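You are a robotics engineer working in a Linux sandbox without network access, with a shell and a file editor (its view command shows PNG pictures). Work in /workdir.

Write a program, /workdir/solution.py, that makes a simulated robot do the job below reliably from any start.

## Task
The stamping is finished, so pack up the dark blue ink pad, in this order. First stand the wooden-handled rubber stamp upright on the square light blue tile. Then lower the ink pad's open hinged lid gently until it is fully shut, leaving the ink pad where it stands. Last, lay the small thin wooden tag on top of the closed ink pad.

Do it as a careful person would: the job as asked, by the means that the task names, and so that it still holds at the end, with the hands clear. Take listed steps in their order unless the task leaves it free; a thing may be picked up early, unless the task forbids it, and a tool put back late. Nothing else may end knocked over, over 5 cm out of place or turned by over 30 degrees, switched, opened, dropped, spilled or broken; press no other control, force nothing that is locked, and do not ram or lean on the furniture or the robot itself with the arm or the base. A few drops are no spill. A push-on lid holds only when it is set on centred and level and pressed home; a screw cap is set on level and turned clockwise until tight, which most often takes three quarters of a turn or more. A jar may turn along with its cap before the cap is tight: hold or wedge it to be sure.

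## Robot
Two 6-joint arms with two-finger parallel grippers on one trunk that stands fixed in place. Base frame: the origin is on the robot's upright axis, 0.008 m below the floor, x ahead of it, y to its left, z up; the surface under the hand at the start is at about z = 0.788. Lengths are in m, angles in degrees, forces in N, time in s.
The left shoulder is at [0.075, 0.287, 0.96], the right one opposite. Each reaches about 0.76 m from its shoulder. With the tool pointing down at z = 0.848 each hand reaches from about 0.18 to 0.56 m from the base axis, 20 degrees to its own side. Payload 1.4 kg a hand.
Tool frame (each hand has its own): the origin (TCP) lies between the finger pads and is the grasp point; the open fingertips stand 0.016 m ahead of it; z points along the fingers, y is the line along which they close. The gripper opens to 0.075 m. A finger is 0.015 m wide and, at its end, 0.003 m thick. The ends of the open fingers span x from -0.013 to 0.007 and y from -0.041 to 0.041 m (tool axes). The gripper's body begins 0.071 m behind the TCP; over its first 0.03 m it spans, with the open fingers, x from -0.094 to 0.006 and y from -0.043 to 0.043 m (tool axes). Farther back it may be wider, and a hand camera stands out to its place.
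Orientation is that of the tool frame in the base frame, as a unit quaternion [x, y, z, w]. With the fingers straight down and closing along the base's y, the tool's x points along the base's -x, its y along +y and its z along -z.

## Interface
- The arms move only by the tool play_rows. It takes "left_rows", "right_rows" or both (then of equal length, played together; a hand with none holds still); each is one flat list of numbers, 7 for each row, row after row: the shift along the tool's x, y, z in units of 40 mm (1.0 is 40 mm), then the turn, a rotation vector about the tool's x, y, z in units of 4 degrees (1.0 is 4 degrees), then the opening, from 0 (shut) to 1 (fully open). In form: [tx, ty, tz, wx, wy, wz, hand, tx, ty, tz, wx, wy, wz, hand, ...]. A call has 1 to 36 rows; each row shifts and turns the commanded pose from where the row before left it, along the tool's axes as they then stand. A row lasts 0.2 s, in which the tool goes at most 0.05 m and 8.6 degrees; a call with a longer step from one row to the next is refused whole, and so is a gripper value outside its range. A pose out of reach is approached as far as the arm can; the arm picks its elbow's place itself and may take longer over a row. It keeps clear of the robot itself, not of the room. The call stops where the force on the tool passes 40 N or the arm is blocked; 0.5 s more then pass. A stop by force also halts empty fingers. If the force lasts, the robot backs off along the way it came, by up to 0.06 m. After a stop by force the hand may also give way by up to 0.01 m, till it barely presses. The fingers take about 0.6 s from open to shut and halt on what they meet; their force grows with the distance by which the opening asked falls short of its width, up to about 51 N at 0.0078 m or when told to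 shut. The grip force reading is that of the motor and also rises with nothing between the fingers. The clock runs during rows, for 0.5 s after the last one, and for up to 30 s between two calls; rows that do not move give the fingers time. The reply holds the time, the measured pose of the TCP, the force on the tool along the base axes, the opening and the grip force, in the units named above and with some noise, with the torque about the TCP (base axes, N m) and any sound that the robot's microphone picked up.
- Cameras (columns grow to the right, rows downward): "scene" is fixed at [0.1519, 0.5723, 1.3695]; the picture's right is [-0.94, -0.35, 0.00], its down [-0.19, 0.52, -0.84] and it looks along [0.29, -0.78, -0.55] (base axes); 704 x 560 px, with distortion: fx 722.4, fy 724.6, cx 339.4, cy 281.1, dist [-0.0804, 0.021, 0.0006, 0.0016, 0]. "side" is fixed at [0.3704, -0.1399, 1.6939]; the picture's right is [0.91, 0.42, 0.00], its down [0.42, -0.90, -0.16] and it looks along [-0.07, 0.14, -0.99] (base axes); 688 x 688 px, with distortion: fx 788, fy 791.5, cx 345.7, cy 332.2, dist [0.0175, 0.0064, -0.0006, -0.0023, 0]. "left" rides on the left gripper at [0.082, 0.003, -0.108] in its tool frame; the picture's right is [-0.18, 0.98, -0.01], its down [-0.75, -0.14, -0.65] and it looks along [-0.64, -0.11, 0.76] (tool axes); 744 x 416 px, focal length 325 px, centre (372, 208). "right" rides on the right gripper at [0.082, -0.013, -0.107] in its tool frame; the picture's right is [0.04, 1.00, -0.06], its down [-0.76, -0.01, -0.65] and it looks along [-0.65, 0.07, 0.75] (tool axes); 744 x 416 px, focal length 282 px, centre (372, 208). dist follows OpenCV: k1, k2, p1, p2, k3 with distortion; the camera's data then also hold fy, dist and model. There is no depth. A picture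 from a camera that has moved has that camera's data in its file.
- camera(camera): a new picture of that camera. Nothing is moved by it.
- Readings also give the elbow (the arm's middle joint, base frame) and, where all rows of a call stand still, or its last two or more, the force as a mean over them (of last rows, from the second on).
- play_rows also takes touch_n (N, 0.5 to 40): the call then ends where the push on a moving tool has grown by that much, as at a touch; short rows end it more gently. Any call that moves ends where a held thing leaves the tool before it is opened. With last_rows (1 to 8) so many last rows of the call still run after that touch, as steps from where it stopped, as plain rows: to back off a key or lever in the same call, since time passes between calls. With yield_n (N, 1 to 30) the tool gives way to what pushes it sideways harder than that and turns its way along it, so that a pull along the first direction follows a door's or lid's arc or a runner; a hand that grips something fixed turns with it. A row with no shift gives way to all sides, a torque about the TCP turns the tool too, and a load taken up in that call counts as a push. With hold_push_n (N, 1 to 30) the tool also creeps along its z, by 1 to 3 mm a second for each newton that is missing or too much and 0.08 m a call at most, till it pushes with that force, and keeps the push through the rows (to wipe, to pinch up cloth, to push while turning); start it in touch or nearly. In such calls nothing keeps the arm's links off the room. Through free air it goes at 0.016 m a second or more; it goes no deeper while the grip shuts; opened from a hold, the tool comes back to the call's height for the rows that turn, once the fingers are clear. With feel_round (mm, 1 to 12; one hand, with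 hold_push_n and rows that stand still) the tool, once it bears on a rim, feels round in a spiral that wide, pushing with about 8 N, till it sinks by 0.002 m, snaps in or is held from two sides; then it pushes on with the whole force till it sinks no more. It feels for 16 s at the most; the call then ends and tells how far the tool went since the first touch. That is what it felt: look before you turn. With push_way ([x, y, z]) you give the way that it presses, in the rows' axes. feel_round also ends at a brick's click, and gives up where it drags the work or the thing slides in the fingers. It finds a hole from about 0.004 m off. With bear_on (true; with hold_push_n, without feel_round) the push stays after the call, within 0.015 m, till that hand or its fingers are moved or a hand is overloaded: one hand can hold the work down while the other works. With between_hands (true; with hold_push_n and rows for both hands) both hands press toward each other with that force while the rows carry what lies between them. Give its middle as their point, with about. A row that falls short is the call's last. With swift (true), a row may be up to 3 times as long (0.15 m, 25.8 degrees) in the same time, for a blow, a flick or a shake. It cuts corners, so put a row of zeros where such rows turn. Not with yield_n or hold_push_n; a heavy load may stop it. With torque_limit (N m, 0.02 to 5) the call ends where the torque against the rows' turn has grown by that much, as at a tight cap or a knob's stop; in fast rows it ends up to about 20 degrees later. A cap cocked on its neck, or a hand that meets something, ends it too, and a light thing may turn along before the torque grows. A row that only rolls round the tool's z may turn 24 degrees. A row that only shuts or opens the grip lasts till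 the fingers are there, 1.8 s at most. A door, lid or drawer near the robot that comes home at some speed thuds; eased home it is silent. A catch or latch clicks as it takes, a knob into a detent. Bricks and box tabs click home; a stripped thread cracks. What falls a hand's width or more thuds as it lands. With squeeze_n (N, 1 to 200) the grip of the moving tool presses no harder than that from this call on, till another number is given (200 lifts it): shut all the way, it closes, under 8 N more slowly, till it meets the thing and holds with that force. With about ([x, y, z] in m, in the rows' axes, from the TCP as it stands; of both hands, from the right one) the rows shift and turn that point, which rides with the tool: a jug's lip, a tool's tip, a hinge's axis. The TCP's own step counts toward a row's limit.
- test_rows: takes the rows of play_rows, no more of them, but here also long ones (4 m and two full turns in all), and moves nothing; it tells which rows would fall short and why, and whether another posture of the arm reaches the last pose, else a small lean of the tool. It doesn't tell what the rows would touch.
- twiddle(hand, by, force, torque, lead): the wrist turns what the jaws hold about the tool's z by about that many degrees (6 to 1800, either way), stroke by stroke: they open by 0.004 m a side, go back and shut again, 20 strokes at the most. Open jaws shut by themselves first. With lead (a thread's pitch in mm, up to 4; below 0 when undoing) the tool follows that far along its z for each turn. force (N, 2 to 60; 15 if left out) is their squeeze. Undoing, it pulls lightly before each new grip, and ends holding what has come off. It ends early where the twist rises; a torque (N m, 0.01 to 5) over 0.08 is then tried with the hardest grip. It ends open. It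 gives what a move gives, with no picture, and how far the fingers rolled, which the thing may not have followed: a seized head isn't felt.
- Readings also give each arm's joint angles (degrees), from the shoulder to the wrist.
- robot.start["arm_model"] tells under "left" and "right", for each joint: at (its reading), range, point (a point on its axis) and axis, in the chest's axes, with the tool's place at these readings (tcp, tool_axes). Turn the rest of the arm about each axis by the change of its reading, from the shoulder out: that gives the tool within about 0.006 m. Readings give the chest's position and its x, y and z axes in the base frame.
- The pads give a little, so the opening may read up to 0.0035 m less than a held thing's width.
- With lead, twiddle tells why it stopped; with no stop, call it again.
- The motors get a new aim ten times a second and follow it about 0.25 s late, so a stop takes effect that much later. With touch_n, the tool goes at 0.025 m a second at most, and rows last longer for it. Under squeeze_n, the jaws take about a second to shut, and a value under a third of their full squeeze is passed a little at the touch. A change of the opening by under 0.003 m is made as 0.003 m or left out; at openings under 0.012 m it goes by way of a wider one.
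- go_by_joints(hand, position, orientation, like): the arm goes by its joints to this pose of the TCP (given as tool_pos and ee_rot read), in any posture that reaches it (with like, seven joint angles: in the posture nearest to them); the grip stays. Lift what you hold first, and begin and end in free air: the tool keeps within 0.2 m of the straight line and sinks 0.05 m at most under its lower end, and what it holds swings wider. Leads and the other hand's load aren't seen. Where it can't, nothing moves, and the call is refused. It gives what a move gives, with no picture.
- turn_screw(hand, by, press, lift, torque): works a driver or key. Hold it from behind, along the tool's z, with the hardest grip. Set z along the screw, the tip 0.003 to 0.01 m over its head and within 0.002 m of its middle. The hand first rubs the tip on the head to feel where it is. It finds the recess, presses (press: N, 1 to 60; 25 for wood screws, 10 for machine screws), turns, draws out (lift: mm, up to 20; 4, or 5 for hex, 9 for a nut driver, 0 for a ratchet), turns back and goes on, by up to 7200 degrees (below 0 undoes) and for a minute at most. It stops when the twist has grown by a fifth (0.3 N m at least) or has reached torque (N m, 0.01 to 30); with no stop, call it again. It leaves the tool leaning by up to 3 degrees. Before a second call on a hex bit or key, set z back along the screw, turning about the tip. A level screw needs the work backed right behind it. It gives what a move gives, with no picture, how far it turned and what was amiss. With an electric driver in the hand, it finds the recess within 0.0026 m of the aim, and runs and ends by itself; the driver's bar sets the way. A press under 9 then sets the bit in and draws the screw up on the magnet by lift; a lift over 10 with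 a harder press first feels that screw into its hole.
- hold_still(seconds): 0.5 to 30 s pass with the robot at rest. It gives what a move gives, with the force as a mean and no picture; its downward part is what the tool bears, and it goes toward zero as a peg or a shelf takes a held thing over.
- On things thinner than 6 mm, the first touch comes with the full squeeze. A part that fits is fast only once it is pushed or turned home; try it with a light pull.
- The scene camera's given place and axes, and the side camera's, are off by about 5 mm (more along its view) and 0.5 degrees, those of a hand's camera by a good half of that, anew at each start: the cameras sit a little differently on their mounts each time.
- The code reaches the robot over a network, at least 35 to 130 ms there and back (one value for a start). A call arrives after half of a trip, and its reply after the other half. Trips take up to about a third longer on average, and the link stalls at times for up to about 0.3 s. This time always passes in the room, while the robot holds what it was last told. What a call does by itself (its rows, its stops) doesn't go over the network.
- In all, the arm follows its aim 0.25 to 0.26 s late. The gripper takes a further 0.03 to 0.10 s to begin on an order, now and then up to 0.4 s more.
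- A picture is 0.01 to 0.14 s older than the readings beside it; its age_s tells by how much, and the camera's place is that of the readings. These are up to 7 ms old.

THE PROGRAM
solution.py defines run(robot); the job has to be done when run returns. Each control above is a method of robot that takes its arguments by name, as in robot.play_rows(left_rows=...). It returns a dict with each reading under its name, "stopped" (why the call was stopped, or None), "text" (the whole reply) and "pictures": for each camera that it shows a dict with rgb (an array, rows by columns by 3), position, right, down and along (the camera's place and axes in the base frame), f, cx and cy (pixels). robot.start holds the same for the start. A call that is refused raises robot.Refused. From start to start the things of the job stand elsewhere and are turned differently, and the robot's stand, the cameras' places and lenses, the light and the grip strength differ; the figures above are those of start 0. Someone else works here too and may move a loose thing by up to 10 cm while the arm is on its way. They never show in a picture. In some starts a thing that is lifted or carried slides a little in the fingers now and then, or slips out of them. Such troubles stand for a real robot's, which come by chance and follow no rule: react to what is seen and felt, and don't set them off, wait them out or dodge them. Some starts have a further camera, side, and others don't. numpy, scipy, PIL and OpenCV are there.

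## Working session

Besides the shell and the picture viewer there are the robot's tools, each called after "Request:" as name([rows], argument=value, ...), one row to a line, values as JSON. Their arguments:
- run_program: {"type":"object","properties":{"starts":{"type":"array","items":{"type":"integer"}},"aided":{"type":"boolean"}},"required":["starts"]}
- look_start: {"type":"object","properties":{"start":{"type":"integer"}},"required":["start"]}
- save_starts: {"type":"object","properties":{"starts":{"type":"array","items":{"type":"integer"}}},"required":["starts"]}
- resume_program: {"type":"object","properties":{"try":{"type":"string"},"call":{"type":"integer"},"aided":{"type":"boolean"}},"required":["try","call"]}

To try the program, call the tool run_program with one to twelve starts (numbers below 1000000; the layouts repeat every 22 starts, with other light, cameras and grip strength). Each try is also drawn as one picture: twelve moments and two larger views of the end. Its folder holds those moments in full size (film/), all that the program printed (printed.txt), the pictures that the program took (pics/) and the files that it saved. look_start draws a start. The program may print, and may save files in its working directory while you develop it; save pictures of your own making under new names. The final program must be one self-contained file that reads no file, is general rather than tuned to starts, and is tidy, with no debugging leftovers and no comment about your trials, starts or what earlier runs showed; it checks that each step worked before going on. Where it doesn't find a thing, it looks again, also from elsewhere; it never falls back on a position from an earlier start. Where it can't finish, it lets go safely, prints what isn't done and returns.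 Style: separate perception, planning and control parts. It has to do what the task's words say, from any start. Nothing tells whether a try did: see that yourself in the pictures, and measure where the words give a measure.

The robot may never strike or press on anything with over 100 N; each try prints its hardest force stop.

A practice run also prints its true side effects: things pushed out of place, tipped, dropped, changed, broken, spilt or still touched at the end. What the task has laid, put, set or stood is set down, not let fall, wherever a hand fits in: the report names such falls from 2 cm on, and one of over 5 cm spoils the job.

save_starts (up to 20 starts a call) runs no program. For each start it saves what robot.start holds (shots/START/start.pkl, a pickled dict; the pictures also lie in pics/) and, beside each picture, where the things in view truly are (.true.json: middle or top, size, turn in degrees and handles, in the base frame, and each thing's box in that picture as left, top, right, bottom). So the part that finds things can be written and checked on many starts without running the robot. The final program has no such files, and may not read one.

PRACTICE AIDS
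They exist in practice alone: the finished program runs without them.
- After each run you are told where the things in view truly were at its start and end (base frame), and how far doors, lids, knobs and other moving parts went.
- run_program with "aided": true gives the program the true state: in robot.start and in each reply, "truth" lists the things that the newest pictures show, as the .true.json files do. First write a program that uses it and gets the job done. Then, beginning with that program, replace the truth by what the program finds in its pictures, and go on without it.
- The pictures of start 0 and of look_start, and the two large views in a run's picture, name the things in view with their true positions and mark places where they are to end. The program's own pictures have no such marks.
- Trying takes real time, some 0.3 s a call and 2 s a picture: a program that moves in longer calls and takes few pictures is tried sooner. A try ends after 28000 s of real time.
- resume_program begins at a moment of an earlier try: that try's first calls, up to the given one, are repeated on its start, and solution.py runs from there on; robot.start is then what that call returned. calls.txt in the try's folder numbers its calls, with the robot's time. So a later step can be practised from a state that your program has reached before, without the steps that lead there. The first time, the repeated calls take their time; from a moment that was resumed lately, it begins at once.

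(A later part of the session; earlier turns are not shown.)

```bash
cd /workdir && ls && ls runs && wc -l src/*.py && cat build.py && cat sh.sh && ls runs/007* && ls runs/007*/pics | head -50
```

```text
build.py
dv.py
e1.py
e2.py
e3.py
ed.py
fits.pkl
lib.py
mont.py
pics
runs
sh.sh
shots
solution.py
src
start0
t_e.py
t_f.py
t_fing.py
t_fit.py
t_j.py
t_reg.py
t_shape.py
tl.py
v
003_start0
004_start0
004_start1
004_start4
005_start0
006_start9
007_start9
   85 src/p0_geom.py
   94 src/p0b_chain.py
   10 src/p0c_dbg.py
  190 src/p1_view.py
  242 src/p2_shapes.py
   86 src/p3_hand.py
   52 src/p4_scene.py
  112 src/p7_arm.py
  871 total
import glob,sys,re
def source(pat='p*',dbg=True):
    parts=[open(f).read().rstrip()+'\n' for f in sorted(glob.glob(f'/workdir/src/{pat}.py'))]
    s='\n\n'.join(parts)
    if not dbg: s=''.join(l for l in s.splitlines(True) if '#DBG' not in l)
    return s
if __name__=='__main__':
    open('/workdir/lib.py','w').write(source())
    a=sys.argv[1:]
    if a and a[0]=='final': open('/workdir/solution.py','w').write(source(dbg=False))
    elif a: open('/workdir/solution.py','w').write(source()+''.join('\n\n'+open(f).read() for f in a))
#!/bin/bash
d=${1:-$(ls -d /workdir/runs/* | tail -1)}; cat $d/dbg.txt | sed 's/tile \[[^|]*|//; s/tag \[[^|]*|//; s/stamp \[[^|]*|//; s/lid \[[^]]*\]/lid/; s/ lag \[[^]]*\]//'
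calls.txt
dbg.txt
film
film.png
pics
printed.txt
solution.py
000_left.json
000_left.png
000_right.json
000_right.png
000_scene.json
000_scene.png
000_side.json
000_side.png
005_right.json
005_right.png
007_right.json
007_right.png
011_right.json
011_right.png
014_right.json
014_right.png
019_right.json
019_right.png
023_right.json
023_right.png
024_scene.json
024_scene.png
026_right.json
026_right.png
031_right.json
031_right.png
032_scene.json
032_scene.png
037_right.json
037_right.png
038_scene.json
038_scene.png
041_right.json
041_right.png
042_scene.json
042_scene.png
045_right.json
045_right.png
046_scene.json
046_scene.png
058_right.json
058_right.png
066_right.json
066_right.png
067_scene.json
067_scene.png
```

```bash
cd /workdir && cat src/p0_geom.py src/p0b_chain.py src/p0c_dbg.py src/p1_view.py
```

```text
import cv2
import numpy as np
from scipy.ndimage import distance_transform_edt, gaussian_filter1d
from scipy.spatial import ConvexHull
from scipy.spatial.transform import Rotation

# =============================================================================
# Geometry
# =============================================================================

UP = np.array([0.0, 0.0, 1.0])
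HANDS = ("left", "right")


def unit(v):
    return v / np.maximum(np.linalg.norm(v, axis=-1, keepdims=True), 1e-12)


def turn(rotvec):
    """Rotation matrix of a rotation vector in radians."""
    return cv2.Rodrigues(np.asarray(rotvec, float))[0]


def turn_of(matrix):
    return Rotation.from_matrix(matrix).as_rotvec()


def about(axis, degrees):
    return turn(np.eye(3)["xyz".index(axis)] * np.radians(degrees))


def wrap(degrees, period=360.0):
    return (degrees + period / 2) % period - period / 2


def heading(v):
    return float(np.degrees(np.arctan2(v[1], v[0])))


class Pose:
    """A rigid frame: origin p and axes as the columns of R."""

    def __init__(self, p=(0, 0, 0), R=None):
        self.p = np.array(p, float)
        self.R = np.eye(3) if R is None else np.array(R, float)

    def __matmul__(self, other):
        if isinstance(other, Pose):
            return Pose(self.p + self.R @ other.p, self.R @ other.R)
        return np.asarray(other, float) @ self.R.T + self.p

    def inv(self):
        return Pose(-self.R.T @ self.p, self.R.T)

    def shifted(self, by):
        return Pose(self.p + by, self.R)

    def nudged(self, six):
        """Shifted by six[:3] and turned about its own origin by six[3:]."""
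        return Pose(self.p + six[:3], turn(six[3:6]) @ self.R)

    def minus(self, other):
        return np.r_[self.p - other.p, turn_of(self.R @ other.R.T)]


def between(first, last, step=0.03, degrees=7.0):
    """Poses in even steps along the straight way from first (left out) to last."""
    six = last.minus(first)
    count = int(np.ceil(max(np.linalg.norm(six[:3]) / step, np.degrees(np.linalg.norm(six[3:])) / degrees, 1)))
    return [first.nudged(six * k / count) for k in range(1, count + 1)]


def aimed(yaw, tilt, roll=0.0):
    """Tool axes: fingers down, leant by tilt toward the heading yaw, then rolled about themselves."""
    return about("z", yaw) @ about("y", 180 - tilt) @ about("z", roll)


def robust_fit(misfit, x, scale, trust=1.0, rounds=6):
    """Gauss-Newton steps that discount misfits beyond scale; x counts in units of its prior doubt."""
    for _ in range(rounds):
        r = misfit(x)
        slope = np.column_stack([(misfit(x + e * 1e-3) - r) / 1e-3 for e in np.eye(len(x))])
        weighted = slope.T * (trust / (scale ** 2 + r ** 2))
        x = x - np.linalg.solve(weighted @ slope + np.eye(len(x)), weighted @ r + x)
    return x
def angle_about(axis, a, b):
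    """Signed angle that turns a onto b, both seen along the axis."""
    return np.arctan2(axis @ np.cross(a, b), a @ b - (a @ axis) * (b @ axis))


class Chain:
    """One arm: a yaw joint, three parallel pitch joints, then a wrist of two crossing axes."""

    USED = [0, 1, 3, 4, 5, 6]

    def __init__(self, model, chest):
        self.at = np.radians(model["at"])[self.USED]
        self.range = np.radians(model["range"])[self.USED]
        self.points = chest @ np.array(model["point"])[self.USED]
        self.axes = unit(np.array(model["axis"])[self.USED] @ chest.R.T)
        self.tool = chest @ Pose(model["tcp"], Rotation.from_matrix(np.transpose(model["tool_axes"])).as_matrix())
        self.wrist = self.points[5] + self.axes[5] * ((self.points[4] - self.points[5]) @ self.axes[5])
        self.upper, self.fore = np.diff(self.points[1:4], axis=0)

    def motions(self, angles):
        total, each = Pose(), []
        for point, axis, change in zip(self.points, self.axes, angles - self.at):
            R = turn(axis * change)
            total = total @ Pose(point - R @ point, R)
            each.append(total)
        return each

    def forward(self, angles):
        return self.motions(angles)[-1] @ self.tool

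    def skeleton(self, angles):
        """Shoulder, elbow, first wrist joint and wrist centre."""
        m = self.motions(angles)
        return np.array([m[1] @ self.points[1], m[2] @ self.points[2], m[3] @ self.points[3], m[5] @ self.wrist])

    def inverse(self, pose):
        """Joint angles for a tool pose, and the length by which the arm could still stretch."""
        yaw_axis, pitch, _, _, bend, roll = self.axes
        motion = pose @ self.tool.inv()
        wrist = motion @ self.wrist - self.points[0]
        yaw = angle_about(yaw_axis, self.wrist - self.points[0], wrist)
        back = turn(-yaw * yaw_axis)
        pointing = back @ motion.R @ roll
        sideways = np.arcsin(np.clip(pitch @ pointing, -1, 1)) - np.arcsin(pitch @ roll)
        sideways *= np.sign(pitch @ np.cross(bend, roll))
        tilt = angle_about(pitch, roll, pointing)
        spin = turn_of(turn(-sideways * bend) @ turn(-tilt * pitch) @ back @ motion.R) @ roll
        span = back @ wrist + self.points[0] + turn(tilt * pitch) @ (self.points[3] - self.wrist) - self.points[1]
        a, b, c = np.linalg.norm([self.upper, self.fore, span], axis=1)
        elbow = np.arccos(np.clip((c * c - a * a - b * b) / (2 * a * b), -1, 1)) - angle_about(pitch, self.upper, self.fore)
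        shoulder = angle_about(pitch, self.upper + turn(elbow * pitch) @ self.fore, span)
        return self.at + [yaw, shoulder, elbow, tilt - shoulder - elbow, sideways, spin], a + b - c

    def within(self, angles):
        """The angles kept off the joints' ends and off the stretched elbow."""
        angles = np.clip(angles, self.range[:, 0] + 0.005, self.range[:, 1] - 0.005)
        angles[2] = max(angles[2], self.at[2] - angle_about(self.axes[1], self.upper, self.fore) + np.radians(7))
        return angles

    def room(self, angles):
        """Room to the nearest joint limit as a length: a degree counts as 1.5 mm."""
        return np.degrees(np.minimum(angles - self.range[:, 0], self.range[:, 1] - angles).min()) * 0.0015


class ReadingError:
    """Kalman filter for where the tool truly is: joint offsets, a tool shift and a nudge in the room."""

    def __init__(self, chain):
        self.chain = chain
        self.x = np.zeros(15)
        self.spread = np.diag(np.r_[np.radians((0.7, 0.5, 0.7, 3, 3, 3)), [0.002] * 3, [0.01] * 3, [0.004] * 3] ** 2)
        self.last = chain.at

    def true(self, angles, x=None):
        x = self.x if x is None else x
        return (self.chain.forward(angles + x[:6]) @ Pose(x[6:9])).nudged(x[9:])

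    def angles(self, pose):
        """Joint readings at which the tool truly has this pose, and the room left to the arm's limits (m)."""
        angles, stretch = self.chain.inverse(pose.nudged(-self.x[9:]) @ Pose(-self.x[6:9]))
        angles = angles - self.x[:6]
        return angles, min(stretch, self.chain.room(angles))

    def learn(self, angles, seen):
        moved = min(1.0, 0.3 + np.abs(angles - self.last).max() / 0.3)
        self.spread[9:, 9:] += np.diag(np.repeat((0.001, 0.003), 3) ** 2) * moved
        self.last = angles
        prior = self.x
        for _ in range(2):
            expected = self.true(angles)
            slope = np.column_stack([self.true(angles, self.x + e * 1e-4).minus(expected) / 1e-4 for e in np.eye(15)])
            gain = self.spread @ slope.T @ np.linalg.inv(slope @ self.spread @ slope.T + np.diag(np.repeat((0.0004, 0.002), 3) ** 2))
            self.x = prior + gain @ (seen.minus(expected) + slope @ (self.x - prior))
        self.spread -= gain @ slope @ self.spread
np.set_printoptions(precision=1, suppress=True, linewidth=220)  #DBG
def dbg(*a):  #DBG
    with open('dbg.txt', 'a') as f: print(*a, file=f)  #DBG
NCALL = [0]  #DBG
def dbg_move(arm, n, options):  #DBG
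    r = arm.reply  #DBG
    ex = [l[:150] for l in r['text'].split('\n') if not l.startswith(('t:', 'left_', 'right_', 'left joints', 'right joints', 'chest'))]  #DBG
    dbg(' t', r['t'], arm.side[0], n, arm.pose.p * 1e3, 'lag', np.degrees(arm.chain.inverse(arm.command)[0] - arm.angles), 'F', arm.value('force'), 'gap %.1f' % (arm.gap * 1e3), options or '', *ex)  #DBG
def dbg_truth(r):  #DBG
    dbg('  TRUE', *['%s %s %s|' % (t['name'].split()[-1], t['centre'], (t.get('yaw'), t.get('tilt')) if 'now' not in t else t['now']) for t in r.get('truth', []) if t['name'] in ('rubber stamp', 'ink pad', 'ink pad lid', 'wooden tag', 'drip tile')])  #DBG
# =============================================================================
# Perception: cameras and the table top
# =============================================================================


class View:
    """One picture with its lens and the best known pose of its camera."""

    def __init__(self, name, picture):
        self.name = name
        self.rgb = np.ascontiguousarray(picture["rgb"], dtype=np.uint8)
        axes = np.column_stack([picture[k] for k in ("right", "down", "along")])
        self.given = Pose(picture["position"], Rotation.from_matrix(axes).as_matrix())
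        self.pose = self.given
        self.pivot = self.given.p
        self.matches = None
        self.focal = np.array([picture["f"], picture.get("fy", picture["f"])], float)
        self.centre = np.array([picture["cx"], picture["cy"]], float) - 0.5
        self.dist = np.array(picture.get("dist", np.zeros(5)), float)
        self.free = np.ones(self.rgb.shape[:2], np.uint8)
        self.smooth = cv2.GaussianBlur(self.rgb.astype(np.float32), (0, 0), 0.7)

    def distort(self, n):
        if not self.dist.any():
            return n
        k1, k2, p1, p2, k3 = self.dist
        x, y = n[..., 0], n[..., 1]
        r2 = np.minimum(x * x + y * y, 1.0)
        radial = 1 + r2 * (k1 + r2 * (k2 + r2 * k3))
        return np.stack([x * radial + 2 * p1 * x * y + p2 * (r2 + 2 * x * x),
                         y * radial + p1 * (r2 + 2 * y * y) + 2 * p2 * x * y], -1)

    def project(self, points, pose=None):
        pose = pose or self.pose
        c = (np.asarray(points) - pose.p) @ pose.R
        n = c[..., :2] / np.maximum(c[..., 2:], 1e-4)
        return self.distort(n) * self.focal + self.centre

    def normalised(self, pixels):
        seen = (np.asarray(pixels, float) - self.centre) / self.focal
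        n = seen
        for _ in range(5 if self.dist.any() else 0):
            n = n + seen - self.distort(n)
        return n

    def rays(self, pixels, pose=None):
        n = self.normalised(pixels)
        return unit(np.concatenate([n, np.ones_like(n[..., :1])], -1)) @ (pose or self.pose).R.T

    def on_level(self, pixels, z, pose=None):
        """Where the pixels' rays meet the level plane at height z."""
        pose = pose or self.pose
        d = self.rays(pixels, pose)
        return pose.p + d * ((z - pose.p[2]) / np.minimum(d[..., 2:], -1e-3))

    def shows(self, pixels, margin=1):
        """Which pixels lie in the picture and not on the camera's own hand."""
        h, w = self.free.shape
        u, v = pixels[..., 0], pixels[..., 1]
        inside = (u >= margin) & (u <= w - 1 - margin) & (v >= margin) & (v <= h - 1 - margin)
        rows = np.clip(np.round(v), 0, h - 1).astype(int)
        cols = np.clip(np.round(u), 0, w - 1).astype(int)
        return inside & (self.free[rows, cols] > 0)

    def colours(self, pixels):
        at = np.clip(pixels, -1e4, 1e4).astype(np.float32)
        flat = at.reshape(at.shape[0], -1, 2)
        got = cv2.remap(self.smooth, flat, None, cv2.INTER_LINEAR, borderMode=cv2.BORDER_REPLICATE)
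        return got.reshape(at.shape[:-1] + (3,))


def level_grid(low, high, z, cell):
    x, y = np.meshgrid(np.arange(low[0], high[0], cell), np.arange(low[1], high[1], cell))
    return np.dstack([x, y, np.full_like(x, z)])


def grain(view, grid, blur):
    """The table's pattern as seen from above, free of shading, and where it is valid."""
    pixels = view.project(grid)
    rgb = view.colours(pixels)
    to_camera = view.pose.p - grid
    distance = np.linalg.norm(to_camera, axis=-1)
    footprint = distance ** 2 / np.maximum(to_camera[..., 2], 1e-3) / view.focal[0]
    valid = view.shows(pixels) & (footprint < 0.005) & (rgb[..., 2] < 1.3 * rgb[..., 0] + 8)
    valid = cv2.erode(valid.astype(np.uint8), np.ones((3, 3), np.uint8)).astype(np.float32)
    grey = np.log(rgb.mean(-1) + 10)

    def mean(image, sigma):
        return cv2.GaussianBlur(image * valid, (0, 0), sigma) / (cv2.GaussianBlur(valid, (0, 0), sigma) + 1e-4)

    detail = mean(grey, blur) - mean(grey, 4 * blur)
    return detail / np.sqrt(mean(detail ** 2, 5 * blur) + 2e-5) * valid, valid


def known_grain(references, grid, blur):
    """The table's pattern from the first of the references that shows each spot."""
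    pattern, covered = grain(references[0], grid, blur)
    for view in references[1:]:
        more, valid = grain(view, grid, blur)
        pattern, covered = pattern + more * (1 - covered), np.maximum(covered, valid)
    return pattern, covered


def peak_offset(left, middle, right):
    return 0.5 * (left - right) / np.minimum(left - 2 * middle + right, -1e-9)


def match_table(references, view, z, cell, search, span):
    """Spots of the table top and the pixels of the view that show them."""
    ahead = unit(view.pose.R[:2, 2]) * span * 0.6
    middle = view.pose.p[:2] + ahead if view.name in HANDS else view.on_level(view.centre, z)[:2]
    grid = level_grid(middle - span, middle + span, z, cell)
    known, known_valid = known_grain(references, grid, 1.1)
    seen, seen_valid = grain(view, grid, 1.1)
    half, reach = 12, int(search / cell)
    box = (2 * half + 1,) * 2
    usable = (cv2.blur(seen_valid, box) > 0.85) & (cv2.blur(known_valid, box) > 0.6)
    stride = int(max(7, np.sqrt(usable.sum() / 350)))
    known = np.pad(known, reach)
    here, there = [], []
    for r in range(half, seen.shape[0] - half, stride):
        for c in range(half, seen.shape[1] - half, stride):
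            if not usable[r, c]:
                continue
            window = known[r - half:r + half + 1 + 2 * reach, c - half:c + half + 1 + 2 * reach]
            score = cv2.matchTemplate(window, seen[r - half:r + half + 1, c - half:c + half + 1], cv2.TM_CCOEFF_NORMED)
            _, best, _, (i, j) = cv2.minMaxLoc(score)
            if 0.5 < best < 0.999 and 0 < i < 2 * reach and 0 < j < 2 * reach:
                shift = (i + peak_offset(*score[j, i - 1:i + 2]) - reach, j + peak_offset(*score[j - 1:j + 2, i]) - reach, 0)
                here.append(grid[r, c])
                there.append(grid[r, c] + np.array(shift) * cell)
    return np.reshape(there, (-1, 3)), view.project(np.reshape(here, (-1, 3)))


def agreeing(view, spots, pixels, tolerance):
    """The largest set of matches that one plane explains."""
    if len(spots) < 10:
        return np.zeros(len(spots), bool)
    ideal = view.normalised(pixels) * view.focal
    _, mask = cv2.findHomography(spots[:, :2] * 1000, ideal, cv2.RANSAC, tolerance, maxIters=5000, confidence=0.999)
    return np.zeros(len(spots), bool) if mask is None else mask.ravel() > 0


def register(references, view, z, doubt):
    """Set view.pose so that the table's pattern lies as in the references; gives the matches or None."""
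    guess = view.pose
    span = float(np.clip(0.12 + 0.9 * (guess.p[2] - z), 0.2, 0.36))
    doubts = np.repeat(doubt, 3)
    matches = None
    for cell, search, tolerance in ((0.002, 0.012 + 0.6 * doubt[1], 5.0), (0.0013, 0.012, 2.0), (0.001, 0.004, 1.2)):
        spots, pixels = match_table(references, view, z, cell, search, span)
        keep = agreeing(view, spots, pixels, tolerance)
        if keep.sum() < 12:
            matches = None
            continue

        def misfit(x):
            return (view.project(spots[keep], guess.nudged(x * doubts)) - pixels[keep]).ravel()

        x = robust_fit(misfit, view.pose.minus(guess) / doubts, 50.0, 2500.0, 3)
        x = robust_fit(misfit, x, tolerance / 2, 1.0, 3)
        view.pose = guess.nudged(x * doubts)
        close = np.median(np.abs(misfit(x))) < 0.6 and keep.sum() >= 20 and np.abs(x).max() < 5
        matches = (spots[keep], pixels[keep]) if close else None
        view.dbg = getattr(view,'dbg',[]) + [(len(keep), int(keep.sum()), round(float(np.median(np.abs(misfit(x)))),2))]  #DBG
    if matches is None:
        view.pose = guess
    return matches


def level_world(reference, views, z):
    """Adjust the table's height and all cameras together; each view holds its matches and pivot."""
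    everyone = [reference] + views
    doubts = np.concatenate([np.repeat((0.005, 0.06) if v.name in HANDS else (0.006, 0.009), 3) for v in everyone])
    frames = [Pose(v.pivot) for v in everyone]
    known = [reference.project(v.matches[0]) for v in views]

    def poses(x):
        return [f.nudged(x[6 * i:6 * i + 6]) @ f.inv() @ v.given for i, (v, f) in enumerate(zip(everyone, frames))]

    def misfit(x):
        first, *rest = poses(x[:-1] * doubts)
        return np.concatenate([(v.project(reference.on_level(pixels, z + x[-1] * 0.012, first), pose) - v.matches[1]).ravel()
                               for v, pose, pixels in zip(views, rest, known)])

    x = np.concatenate([(v.pose @ v.given.inv() @ f).minus(f) for v, f in zip(everyone, frames)]) / doubts
    x = robust_fit(misfit, robust_fit(misfit, np.r_[x, 0], 5.0, 100.0, 4), 0.5, 1.0, 4)
    for v, pose in zip(everyone, poses(x[:-1] * doubts)):
        v.pose = pose
    return float(z + x[-1] * 0.012)
```

```bash
cd /workdir && cat src/p2_shapes.py src/p3_hand.py
```

```text
# =============================================================================
# Perception: shapes of the things and fitting them to outlines
# =============================================================================

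BLUE, WOOD = 1, -1


class Solid:
    """A convex piece of a thing, in the frame of its link."""

    def __init__(self, points, link=0):
        hull = ConvexHull(points)
        self.points = np.asarray(points, float)[hull.vertices]
        self.faces = np.unique(hull.equations.round(6), axis=0)
        self.link = link

    def entry(self, origin, directions, margin):
        """How far along each ray it enters the solid; inf where it misses."""
        slope = directions @ self.faces[:, :3].T
        gap = margin - (self.faces[:, :3] @ origin + self.faces[:, 3])
        t = gap / np.where(np.abs(slope) < 1e-9, 1e-9, slope)
        enter = np.where(slope < 0, t, -np.inf).max(1)
        leave = np.where(slope >= 0, t, np.inf).min(1)
        return np.where((enter < leave) & (leave > 0), enter, np.inf)


def ring(length, width, z, radius=0.0, x=0.0):
    """Corners of a level rectangle, rounded by radius."""
    arcs = np.radians(np.linspace(0, 90, 4 if radius else 1))
    return [(x + sx * (length / 2 - radius + radius * np.cos(a)), sy * (width / 2 - radius + radius * np.sin(a)), z)
            for sx in (-1, 1) for sy in (-1, 1) for a in arcs]


def slab(length, width, low, high):
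    return Solid(ring(length, width, low) + ring(length, width, high))


def turned(profile):
    arcs = np.radians(np.arange(0, 360, 22.5))
    return Solid([(r * np.cos(a), r * np.sin(a), z) for r, z in profile for a in arcs])


class Thing:
    """A thing's state: foot x, y, z, yaw, two leans, size factor and lid angle (radians)."""

    X, Y, Z, YAW, ROLL, PITCH, SIZE, LID = range(8)
    RESTING = (0.03, 0.03, 0, 0.5, 0, 0, 0.02, 0)

    def __init__(self, foot, yaw=0.0, size=1.0, lid=0.0, lean=(0.0, 0.0)):
        self.state = np.r_[foot, np.radians([yaw, *lean]), size, np.radians(lid)]
        self.support = 0.0

    @property
    def foot(self):
        return self.state[:3].copy()

    @property
    def yaw(self):
        return float(np.degrees(self.state[self.YAW]))

    @property
    def size(self):
        return float(self.state[self.SIZE])

    @property
    def pose(self):
        return self.links(self.state)[0]

    def copy(self):
        twin = type(self)(self.foot)
        twin.state, twin.support = self.state.copy(), self.support
        return twin

    def put(self, pose):
        self.state[:3] = pose.p
        self.state[3:6] = Rotation.from_matrix(pose.R).as_euler("ZXY")
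        return self

    def links(self, state):
        return [Pose(state[:3], turn((0, 0, state[3])) @ turn((state[4], 0, 0)) @ turn((0, state[5], 0)))]

    def placed(self, points, link, state=None):
        state = self.state if state is None else state
        frames = self.links(state)
        if np.isscalar(link):
            return frames[link] @ (points * state[self.SIZE])
        return np.choose(link[:, None], [f @ (points * state[self.SIZE]) for f in frames])

    def corners(self):
        return [self.placed(s.points, s.link) for s in self.solids]

    def entry(self, origin, directions, margin=0.0, skip=None):
        frames = self.links(self.state)
        nearest = np.full(len(directions), np.inf)
        for solid in self.solids:
            if solid is not skip:
                f = frames[solid.link]
                nearest = np.minimum(nearest, solid.entry((f.inv() @ origin) / self.size, directions @ f.R / self.size, margin))
        return nearest


class Tag(Thing):
    name, hue = "tag", WOOD
    LENGTH, WIDTH, THICK = 0.080, 0.050, 0.003
    solids = [slab(LENGTH, WIDTH, 0.001, THICK)]


class Tile(Thing):
    name, hue = "tile", BLUE
    SIDE, THICK = 0.072, 0.0058
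    RESTING = (0.03, 0.03, 0, 0.5, 0, 0, 0.05, 0)
    solids = [slab(SIDE, SIDE, 0.0005, THICK)]


class Stamp(Thing):
    """Its block is long along y."""

    name, hue = "stamp", WOOD
    LENGTH, WIDTH, BLOCK, KNOB, KNOB_RADIUS, HEIGHT = 0.058, 0.0255, 0.0175, 0.0555, 0.0134, 0.069
    solids = [slab(WIDTH, LENGTH, 0.004, BLOCK),
              turned([(0.0068, BLOCK), (0.0068, 0.038)]),
              turned([(0.0068, 0.038), (0.0128, 0.051), (0.0134, 0.056), (0.0115, 0.062), (0.009, 0.0665), (0.003, HEIGHT)])]


class Pad(Thing):
    """Its x points to the hinge; the lid's frame lies on the hinge, level when shut."""

    name, hue = "ink pad", BLUE
    DEPTH, WIDTH, FELT, TOP = 0.070, 0.109, 0.0137, 0.0157
    HINGE = np.array([0.0366, 0.0, 0.008])
    LID_LENGTH, LID_DEPTH = 0.0716, 0.0077
    RESTING = (0.03, 0.03, 0, 0.5, 0, 0, 0.02, 1.0)
    solids = [slab(DEPTH, WIDTH, 0.0, 0.0078), slab(0.063, 0.101, 0.007, FELT),
              Solid(ring(DEPTH, WIDTH, 0.0003, 0.0096, -HINGE[0]) + ring(DEPTH, WIDTH, 0.0057, 0.0096, -HINGE[0])
                    + ring(DEPTH - 0.004, WIDTH - 0.004, LID_DEPTH, 0.0076, -HINGE[0]), link=1)]

    @property
    def lid(self):
        return float(np.degrees(self.state[self.LID]))

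    def links(self, state):
        base = super().links(state)[0]
        return [base, base @ Pose(self.HINGE * state[self.SIZE], turn((0, state[self.LID], 0)))]

    def lid_frame(self, degrees):
        return self.pose @ Pose(self.HINGE * self.size, about("y", degrees))


def outline(thing, view, others=(), spacing=3.0):
    """Points of the thing's visible outline: in link frames, their links, pixels and outward normals."""
    found = []
    for solid, corners in zip(thing.solids, thing.corners()):
        if ((corners - view.pose.p) @ view.pose.R[:, 2]).min() < 0.01:
            continue
        flat = view.project(corners)
        first = cv2.convexHull(flat.astype(np.float32), returnPoints=False).ravel()
        second = np.roll(first, -1)
        sides = flat[second] - flat[first]
        ends = np.r_[0, np.cumsum(np.linalg.norm(sides, axis=1))]
        along = np.arange(spacing / 2, ends[-1], max(spacing, ends[-1] / 160))
        side = np.searchsorted(ends, along) - 1
        share = ((along - ends[side]) / np.diff(ends)[side])[:, None]
        local = solid.points[first[side]] * (1 - share) + solid.points[second[side]] * share
        world = thing.placed(local, solid.link)
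        pixels = view.project(world)
        normals = unit(sides[side] @ np.array([[0, -1], [1, 0]]))
        normals *= np.sign(((pixels - flat.mean(0)) * normals).sum(1))[:, None]
        rays = world - view.pose.p
        keep = view.shows(pixels, 4) & np.isinf(thing.entry(view.pose.p, rays, 0.0005, solid))
        for other in others:
            entry = other.entry(view.pose.p, rays, 0.001)
            keep &= np.isinf(entry) if other.hue == thing.hue else entry > 0.985
        found.append((local[keep], np.full(keep.sum(), solid.link), pixels[keep], normals[keep]))
    if not found:
        return np.zeros((0, 3)), np.zeros(0, int), np.zeros((0, 2)), np.zeros((0, 2))
    return [np.concatenate(part) for part in zip(*found)]


def blueness(rgb):
    return np.log((rgb[..., 2] + 12) / (rgb[..., 0] + 12))


def find_edges(view, pixels, normals, reach, feature, least, off_robot=True):
    """Offsets along the normals at which the feature falls off, and which of them are clear."""
    step, side = 0.5, 7
    offsets = np.arange(-np.ceil(reach) - side * step, np.ceil(reach) + side * step + 0.01, step)
    probes = pixels[:, None] + normals[:, None] * offsets[None, :, None]
    across = normals[:, None, ::-1] * [1, -1]
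    rgb = sum(view.colours(probes + across * k) for k in (-1, 0, 1)) / 3
    total = np.cumsum(feature(rgb), 1)
    drop = (2 * total[:, side:-side] - total[:, :-2 * side] - total[:, 2 * side:]) / side
    if off_robot:
        drop *= view.shows(probes[:, side:-side], 3)
    best = np.argmax(drop * (1 - 0.3 * (offsets[side:-side] / np.ceil(reach)) ** 2), 1)
    rows = np.arange(len(pixels))
    clear = drop[rows, best] > least
    best += side
    contrast = unit(rgb[rows, best - 5] - rgb[rows, best + 5])
    slope = -gaussian_filter1d((rgb * contrast[:, None]).sum(-1), 1.0, axis=1, order=1)
    near = np.abs(np.arange(len(offsets))[None] - best[:, None]) <= 3
    best = np.argmax(np.where(near, slope, -np.inf), 1)
    fine = np.clip(peak_offset(slope[rows, best - 1], slope[rows, best], slope[rows, best + 1]), -1, 1)
    return offsets[best] + fine * step, clear


def fit_outline(thing, views, others=(), freedom=None, reaches=(0.012, 0.008, 0.005, 0.003, 0.002)):
    """A copy of the thing moved onto its edges in the views; support is the share of outline that fits."""
    thing = thing.copy()
    thing.support = 0.0
    doubt = np.array(thing.RESTING if freedom is None else freedom, float)
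    loose = np.flatnonzero(doubt)
    guess = thing.state.copy()

    def state_of(x):
        state = guess.copy()
        state[loose] += x * doubt[loose]
        return state

    for reach in reaches:
        edges, expected = [], 0
        for view in views:
            local, link, pixels, normals = outline(thing, view, others)
            if len(pixels) < 6:
                continue
            pixel_reach = np.clip(reach * view.focal[0] / np.linalg.norm(thing.foot - view.pose.p), 2.5, 40)
            offset, clear = find_edges(view, pixels, normals, pixel_reach, lambda rgb: thing.hue * blueness(rgb), 0.05)
            edges.append((view, local[clear], link[clear], (pixels + normals * offset[:, None])[clear], normals[clear]))
            expected += len(pixels)
        if sum(len(e[1]) for e in edges) < 12:
            thing.support = 0.0
            return thing

        def misfit(x):
            state = state_of(x)
            return np.concatenate([((v.project(thing.placed(local, link, state)) - target) * normals).sum(1)
                                   for v, local, link, target, normals in edges])

        x = robust_fit(misfit, (thing.state - guess)[loose] / doubt[loose], max(0.7, reach * 250), 0.3, 4)
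        thing.state = state_of(x)
        thing.support = float((np.abs(misfit(x)) < 1.5).sum() / expected)
        thing.res = misfit(x)  #DBG
    return thing
# =============================================================================
# Perception: the robot's own hand
# =============================================================================

FULL_GAP = 0.075
TIP = 0.016
TIP_X = (-0.004, 0.007)


def hand_pieces(gap):
    """Corners of the hand's convex pieces in the tool frame: six of the fingers, then body, motor, camera."""
    def section(z, x_low, x_high, thick, side):
        return [(x, side * (gap / 2 + y), z) for x in (x_low, x_high) for y in (0, thick)]

    def block(x, y, z):
        return [(a, b, c) for a in x for b in (-y, y) for c in z]

    pieces = []
    for side in (-1, 1):
        pieces.append(section(TIP, *TIP_X, 0.0035, side) + section(-0.010, -0.028, 0.007, 0.008, side))
        pieces.append(section(-0.010, -0.028, 0.007, 0.008, side) + section(-0.048, -0.062, 0.007, 0.024, side))
        pieces.append(section(-0.026, -0.044, -0.04, 0.010, side) + section(-0.041, -0.094, -0.04, 0.022, side)
                      + section(-0.058, -0.094, 0.007, 0.026, side))
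    pieces.append(block((-0.094, 0.008), 0.046, (-0.05, -0.10)))
    pieces.append(block((-0.09, -0.012), 0.033, (-0.10, -0.20)))
    pieces.append(block((0.068, 0.097), 0.022, (-0.118, -0.15)))
    return [np.array(p) for p in pieces]


def finger_edges(gap):
    """Points on the edges of the open fingers as their camera sees them, with tangents and outward ways."""
    z = np.arange(-0.029, 0.0131, 0.0015)
    back = np.interp(z, (-0.030, -0.008, 0.008, 0.014), (-0.0435, -0.0295, -0.0194, -0.0138))
    thick = np.interp(z, (-0.030, -0.010, 0.0, 0.014), (0.0147, 0.0063, 0.0045, 0.0020))
    inner, end, one = gap / 2 + 0.0016, np.linspace(0.0007, 0.002, 8), np.ones_like(z)
    lines = []
    for side in (-1, 1):
        lines.append((np.c_[back, side * inner * one, z], (0, -side, 0)))
        lines.append((np.c_[0.0066 * one, side * (inner + thick), z], (0, side, 0)))
        lines.append((np.c_[0.0066 * one[:8], side * (inner + end), 0.0170 * one[:8]], (0, 0, 1)))
    return (np.vstack([p for p, _ in lines]), unit(np.vstack([np.gradient(p, axis=0) for p, _ in lines])),
            np.vstack([np.tile(way, (len(p), 1)) for p, way in lines]))


def fit_mount(views, mount, gap):
    """The camera's pose in the tool frame, corrected so that the fingers lie where the pictures show them."""
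    points, tangents, outward = finger_edges(gap)
    doubt = np.repeat((0.003, 0.005), 3)
    lens, x = views[0], np.zeros(6)
    for reach in (16, 12, 8, 5, 3, 3):
        pose = mount.nudged(x * doubt)
        pixels = lens.project(points, pose)
        normals = unit((lens.project(points + tangents * 1e-4, pose) - pixels) @ np.array([[0, -1], [1, 0]]))
        normals *= np.sign(((lens.project(points + outward * 1e-4, pose) - pixels) * normals).sum(1))[:, None]
        edges = [find_edges(v, pixels, normals, reach, lambda rgb: -np.log(rgb.mean(-1) + 10), 0.15, False) for v in views]

        def misfit(x):
            moved = ((lens.project(points, mount.nudged(x * doubt)) - pixels) * normals).sum(1)
            return np.concatenate([(moved - offset)[clear] for offset, clear in edges])

        x = robust_fit(misfit, x, reach / 6, 1.0, 4)
    return mount.nudged(x * doubt) if (np.abs(misfit(x)) < 1).sum() > 0.6 * len(points) else mount


def blot(view, mask, corners, margin):
    """Clear the mask where the hull of these corners, widened by margin pixels, lies in the view."""
    ahead = corners[(corners - view.pose.p) @ view.pose.R[:, 2] > 0.015]
    if len(ahead) >= 3:
        hull = cv2.convexHull(np.clip(view.project(ahead), -8000, 8000).round().astype(np.int32))
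        cv2.fillConvexPoly(mask, hull, 0)
        cv2.polylines(mask, [hull], True, 0, 2 * margin + 1)


def hide_arm(view, arm):
    """Mark the pixels in which the view shows this arm."""
    tool, own = arm.pose, view.name == arm.side
    pieces = hand_pieces(arm.gap)
    for piece in pieces[:-1] if own else pieces:
        blot(view, view.free, tool @ piece, 5 if own else 4)
    if not own:
        joints = arm.chain.skeleton(arm.angles)
        cube = np.array([(x, y, z) for x in (-1, 1) for y in (-1, 1) for z in (-1, 1)])
        rods = [(a, b, 0.038) for a, b in zip(joints, joints[1:])]
        rods.append((tool @ (-0.02, 0, -0.135), tool @ (0.08, 0, -0.135), 0.008))
        for a, b, radius in rods:
            blot(view, view.free, np.vstack([a + cube * radius, b + cube * radius]), 2)
```

```bash
cd /workdir && cat src/p4_scene.py src/p7_arm.py e2.py e3.py
```

```text
class Scene:
    def __init__(self, robot, arms):
        self.robot, self.arms = robot, arms
        self.z = 0.785
        self.fixed = {}
        self.mounts = {s: arm.read.inv() @ View(s, robot.start["pictures"][s]).given for s, arm in arms.items()}
        self.references = []

    def view_of(self, name, picture):
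        view = View(name, picture)
        if name in HANDS:
            arm = self.arms[name]
            view.pivot, view.angles = arm.read.p, arm.angles
            view.given, view.pose = arm.read @ self.mounts[name], arm.pose @ self.mounts[name]
        else:
            view.pose = self.fixed.get(name, view.given)
        for arm in self.arms.values():
            hide_arm(view, arm)
        return view

    def shoot(self, name):
        return self.view_of(name, self.robot.camera(camera=name)["pictures"][name])

    def look(self, name):
        view = self.shoot(name)
        if name in HANDS:
            before = view.pose  #DBG
            view.matches = register(self.references, view, self.z, (0.004, 0.015))
            if view.matches:
                self.arms[name].error.learn(view.angles, view.pose @ self.mounts[name].inv())
            dbg('look', name, getattr(view, 'dbg', [0])[-1], view.matches is not None, (view.pose @ self.mounts[name].inv()).minus(before @ self.mounts[name].inv()) * np.repeat((1000, 57.3), 3))  #DBG
        return view

    def calibrate(self, views):
        """Tie all cameras to the table; the first view is the scene camera's."""
        reference, others = views[0], views[1:]
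        for side in HANDS:
            own = [v for v in others if v.name == side]
            mount = fit_mount(own, self.mounts[side], self.arms[side].gap)
            for view in own:
                view.pose = view.given = view.given @ self.mounts[side].inv() @ mount
            self.mounts[side] = mount
        for view in others:
            view.matches = register([reference], view, self.z, (0.015, 0.08))
        tied = [v for v in others if v.matches]
        self.z = level_world(reference, tied, self.z)
        self.references = sorted([reference] + tied, key=lambda v: v.name in HANDS)
        for view in self.references:
            if view.name in HANDS:
                self.arms[view.name].error.learn(view.angles, view.pose @ self.mounts[view.name].inv())
            else:
                self.fixed[view.name] = view.pose
# =============================================================================
# Control: one arm
# =============================================================================


class Setback(Exception):
    """A step did not work; the job looks again and decides how to go on."""


class Arm:
    """Moves one tool along true poses, making up for reading errors and the joints' friction."""

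    def __init__(self, robot, side):
        self.robot, self.side, self.reply = robot, side, robot.start
        chest = Pose(robot.start["chest position"], np.transpose(robot.start["chest axes"]))
        self.chain = Chain(robot.start["arm_model"][side], chest)
        self.error = ReadingError(self.chain)
        self.command = self.read
        self.opening = 1.0
        self.squeeze = 200.0
        self.lag = np.radians(np.outer((-1, 1), (0.27, 0.8, 0.45, 0.3, 0.3, 0.35)))

    def value(self, name):
        return np.array(self.reply[f"{self.side}_{name}"], float)

    @property
    def angles(self):
        return np.radians(self.value("joint angles"))[Chain.USED]

    @property
    def read(self):
        return Pose(self.value("tool_pos"), Rotation.from_quat(self.value("ee_rot")).as_matrix())

    @property
    def pose(self):
        return self.error.true(self.angles)

    @property
    def gap(self):
        return float(self.value("finger_gap"))

    def play(self, commands, openings=None, **options):
        """Send commanded poses as rows; gives the reason if the robot stopped them."""
        openings = [self.opening] * len(commands) if openings is None else openings
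        steps, last = [], self.command
        for command, opening in zip(commands, openings):
            steps += [(pose, opening) for pose in between(last, command, 0.045, 8.0)]
            last = command
        for first in range(0, len(steps), 36):
            rows, way = [], [self.command]
            for pose, self.opening in steps[first:first + 36]:
                step = way[-1].inv() @ pose
                rows += [*step.p / 0.04, *np.degrees(turn_of(step.R)) / 4, self.opening]
                way.append(pose)
            self.reply = self.robot.play_rows(**{f"{self.side}_rows": [float(v) for v in rows]}, squeeze_n=self.squeeze, **options)
            self.command = way[-1]
            stopped = self.reply["stopped"]
            dbg_move(self, len(way) - 1, options)  #DBG
            if stopped or "short by" in self.reply["text"]:
                fine = [way[0]] + [p for a, b in zip(way, way[1:]) for p in between(a, b, 0.0005, 0.5)]
                read = self.read
                nearest = min(fine, key=lambda p: np.linalg.norm(p.minus(read) * np.repeat((1, 0.03), 3)))
                self.command = nearest if stopped else read
                return stopped or "fell short"
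        return None

    def follow(self, poses, gaps=None, contact=False, **options):
        """Go through true poses, one row each; every joint is led by the lag it has shown that way."""
        path = [self.angles]
        for pose in poses:
            wanted, room = self.error.angles(pose)
            if room < -0.004:
                raise Setback(f"the {self.side} arm cannot reach there")
            path.append(wanted)
        rest = self.lag.mean(0)
        lead = np.clip(self.chain.inverse(self.command)[0] - path[0], *self.lag)
        commands, run = [], np.zeros(6)
        for before, wanted in zip(path, path[1:]):
            change = wanted - before
            run = np.where(run * change < 0, 0, run) + change
            aim = rest + (self.lag[1] - rest) * np.clip(run / np.radians(0.15), -1, 1)
            lead = lead + 0.7 * (aim - lead)
            commands.append(wanted + lead)
        if not contact:
            commands.append(path[-1] + rest)
        openings = None if gaps is None else np.clip(np.r_[gaps, gaps[-1]] / FULL_GAP, 0, 1)
        stopped = self.play([self.chain.forward(self.chain.within(q)) for q in commands], openings, **options)
        if not (stopped or contact):
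            short = np.clip(self.chain.within(path[-1]) - self.angles, -0.005, 0.005)
            self.lag += 0.35 * short * (np.outer((-1, 1), run) > np.radians(0.5))
            self.lag.sort(axis=0)
        dbg('   miss', self.pose.minus(poses[-1]) * np.repeat((1000, 57.3), 3), np.degrees(self.angles - path[-1]), np.sign(run))  #DBG
        return stopped

    def line(self, *goals, step=0.02, **options):
        """Go straight through the goals, at most step (m) in a row, and ease off at the last."""
        ends = [self.pose, *goals]
        poses = ends[:1] + [p for a, b in zip(ends, ends[1:]) for p in between(a, b, step, min(7.0, step * 500))]
        last = poses[-1].minus(poses[-2])
        return self.follow(poses[1:-1] + [poses[-2].nudged(last * share) for share in (0.55, 0.87, 1.0)], **options)

    def settle(self, goal, tolerance=0.0012, tries=3):
        for _ in range(tries):
            if np.linalg.norm(self.pose.p - goal.p) < tolerance:
                break
            self.line(goal, step=0.004)

    def grip(self, gap, squeeze=None, rows=1):
        """Set the fingers, spreading the change over so many rows."""
        self.squeeze = squeeze or self.squeeze
        openings = np.linspace(self.gap, gap, rows + 1)[1:] / FULL_GAP
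        self.play([self.command] * (rows + 1), np.clip(np.r_[openings, openings[-1]], 0, 1))
def setup(robot):
    arms={s:Arm(robot,s) for s in HANDS}
    sc=Scene(robot,arms)
    vs=[sc.view_of(n,robot.start['pictures'][n]) for n in ('scene','left','right','side')]
    sc.calibrate(vs)
    T={t['name']:t for t in robot.start['truth']};zt=T['ink pad']['foot_top_z'][0]
    def mk(C,n,dy=0,**k):
        t=T[n];return C([*t['centre'][:2],t['foot_top_z'][0]-zt+sc.z],t['yaw']+dy,**k)
    f=[mk(Pad,'ink pad',90,lid=T['ink pad lid']['now']),mk(Stamp,'rubber stamp',90),mk(Tile,'drip tile'),mk(Tag,'wooden tag')]
    for i in [0,1,0,2,3]: f[i]=fit_outline(f[i],vs,[o for o in f if o is not f[i]])
    dbg(sc.z,zt,[(t.foot*1e3,t.support) for t in f])
    arms['left'].line(Pose([.24,.33,1.02],aimed(10,5)),step=.04)
    a=arms['right'];pad,st,tile,tag=f
    R=aimed(pad.yaw,54);x=pad.pose.R[:,0]
    G=Pose(st.foot+UP*Stamp.KNOB-x*.003,R)
    a.line(Pose(G.p-R[:,2]*.06,R),step=.035);a.grip(.055);sc.look('right')
    a.line(G,step=.008);a.settle(G);sc.look('right');dbg_truth(a.reply)
    a.grip(0,15);dbg_truth(a.reply)
    a.line(G.shifted(-x*.008+UP*.005),G.shifted(-x*.03+UP*.01),step=.004);sc.look('right');dbg_truth(a.reply)
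    P=Pose(tile.foot+UP*(Stamp.KNOB+Tile.THICK),R)
    a.line(P.shifted(UP*.018),step=.015);sc.look('right');dbg_truth(a.reply)
    a.line(P.shifted(-UP*.003),step=.003);dbg_truth(a.reply)
    a.grip(.06,rows=4);a.line(Pose(P.p-R[:,2]*.04+UP*.04,R),step=.01);sc.look('right');dbg_truth(a.reply)
    return arms,sc,f
def cage(pad,phi,tilt,gap,depth,roll,y=0,clear=0.0):
    """lower finger's inner face touches the lip; its tip pokes depth past the lip"""
    R=aimed(pad.yaw,tilt,roll);up=R[:,1]*np.sign(R[2,1])
    lip=pad.lid_frame(phi)@np.array([-Pad.LID_LENGTH*pad.size,y,0])
    return Pose(lip+up*(gap/2-clear)+R[:,2]*(depth-TIP),R)
def lower(a,sc,pad):
    roll=-90
    g=.022
    a.grip(.032)
    P=cage(pad,pad.lid,35,.032,-.004,roll,clear=.015)
    a.line(a.pose.shifted(UP*.03),P.shifted(UP*.04),step=.03);v=sc.look('right')
    pad=fit_outline(pad,[v,sc.look('scene')]);dbg('pad',pad.foot*1e3,pad.lid,pad.support)
    P=cage(pad,pad.lid,35,.032,.004,roll,clear=.015)
    a.line(P,step=.008);sc.look('right');dbg_truth(a.reply)
    def at(phi):
        g=np.interp(phi,[0,75,pad.lid],[.014,.014,.032]);c=np.interp(phi,[0,75,pad.lid],[0,.0,.015])
        return cage(pad,phi,np.interp(phi,[10,60],[68,35]),g,np.interp(phi,[5,20,75,pad.lid],[.005,.008,.008,.004]),roll,clear=c),g
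    phi=pad.lid
    for to in [82,75,65,50,35,20,12,8,6,4]:
        ps=[at(x) for x in np.linspace(phi,to,7)[1:]];phi=to
        a.follow([p for p,g in ps],[g for p,g in ps]);dbg(to);dbg_truth(a.reply)
        if to in(65,20,8,4): sc.look('right');sc.look('scene')
    for i in range(5):
        a.line(at(4)[0].shifted(-pad.pose.R[:,0]*.002*(i+1)),step=.001);dbg_truth(a.reply)
    a.line(a.pose.shifted(-pad.pose.R[:,0]*.02+UP*.01),a.pose.shifted(UP*.09-pad.pose.R[:,0]*.02));a.grip(.012)
    return pad
def press(a,sc,pad):
    R=aimed(pad.yaw+20,20);tip=np.array([.006,0,.016])
    P=Pose(pad.lid_frame(3.7)@np.array([-.058,0,.0077])-R@tip,R)
    a.line(P.shifted(UP*.06),P.shifted(UP*.02));v=sc.look('right');dbg(fit_outline(pad,[v]).lid)
    for d in range(0,45,5):
        a.line(P.shifted(-UP*d*.001),step=.002,contact=True);dbg(d);dbg_truth(a.reply)
        if [t for t in a.reply['truth'] if t['name']=='ink pad lid'][0]['now']<.5: break
    a.line(P.shifted(UP*.03));sc.look('right');sc.look('scene');dbg_truth(a.reply)
def run(robot):
    arms,sc,(pad,st,tile,tag)=setup(robot)
    a=arms['right']
    pad=lower(a,sc,pad);pad.state[7]=.06
    press(a,sc,pad)
```

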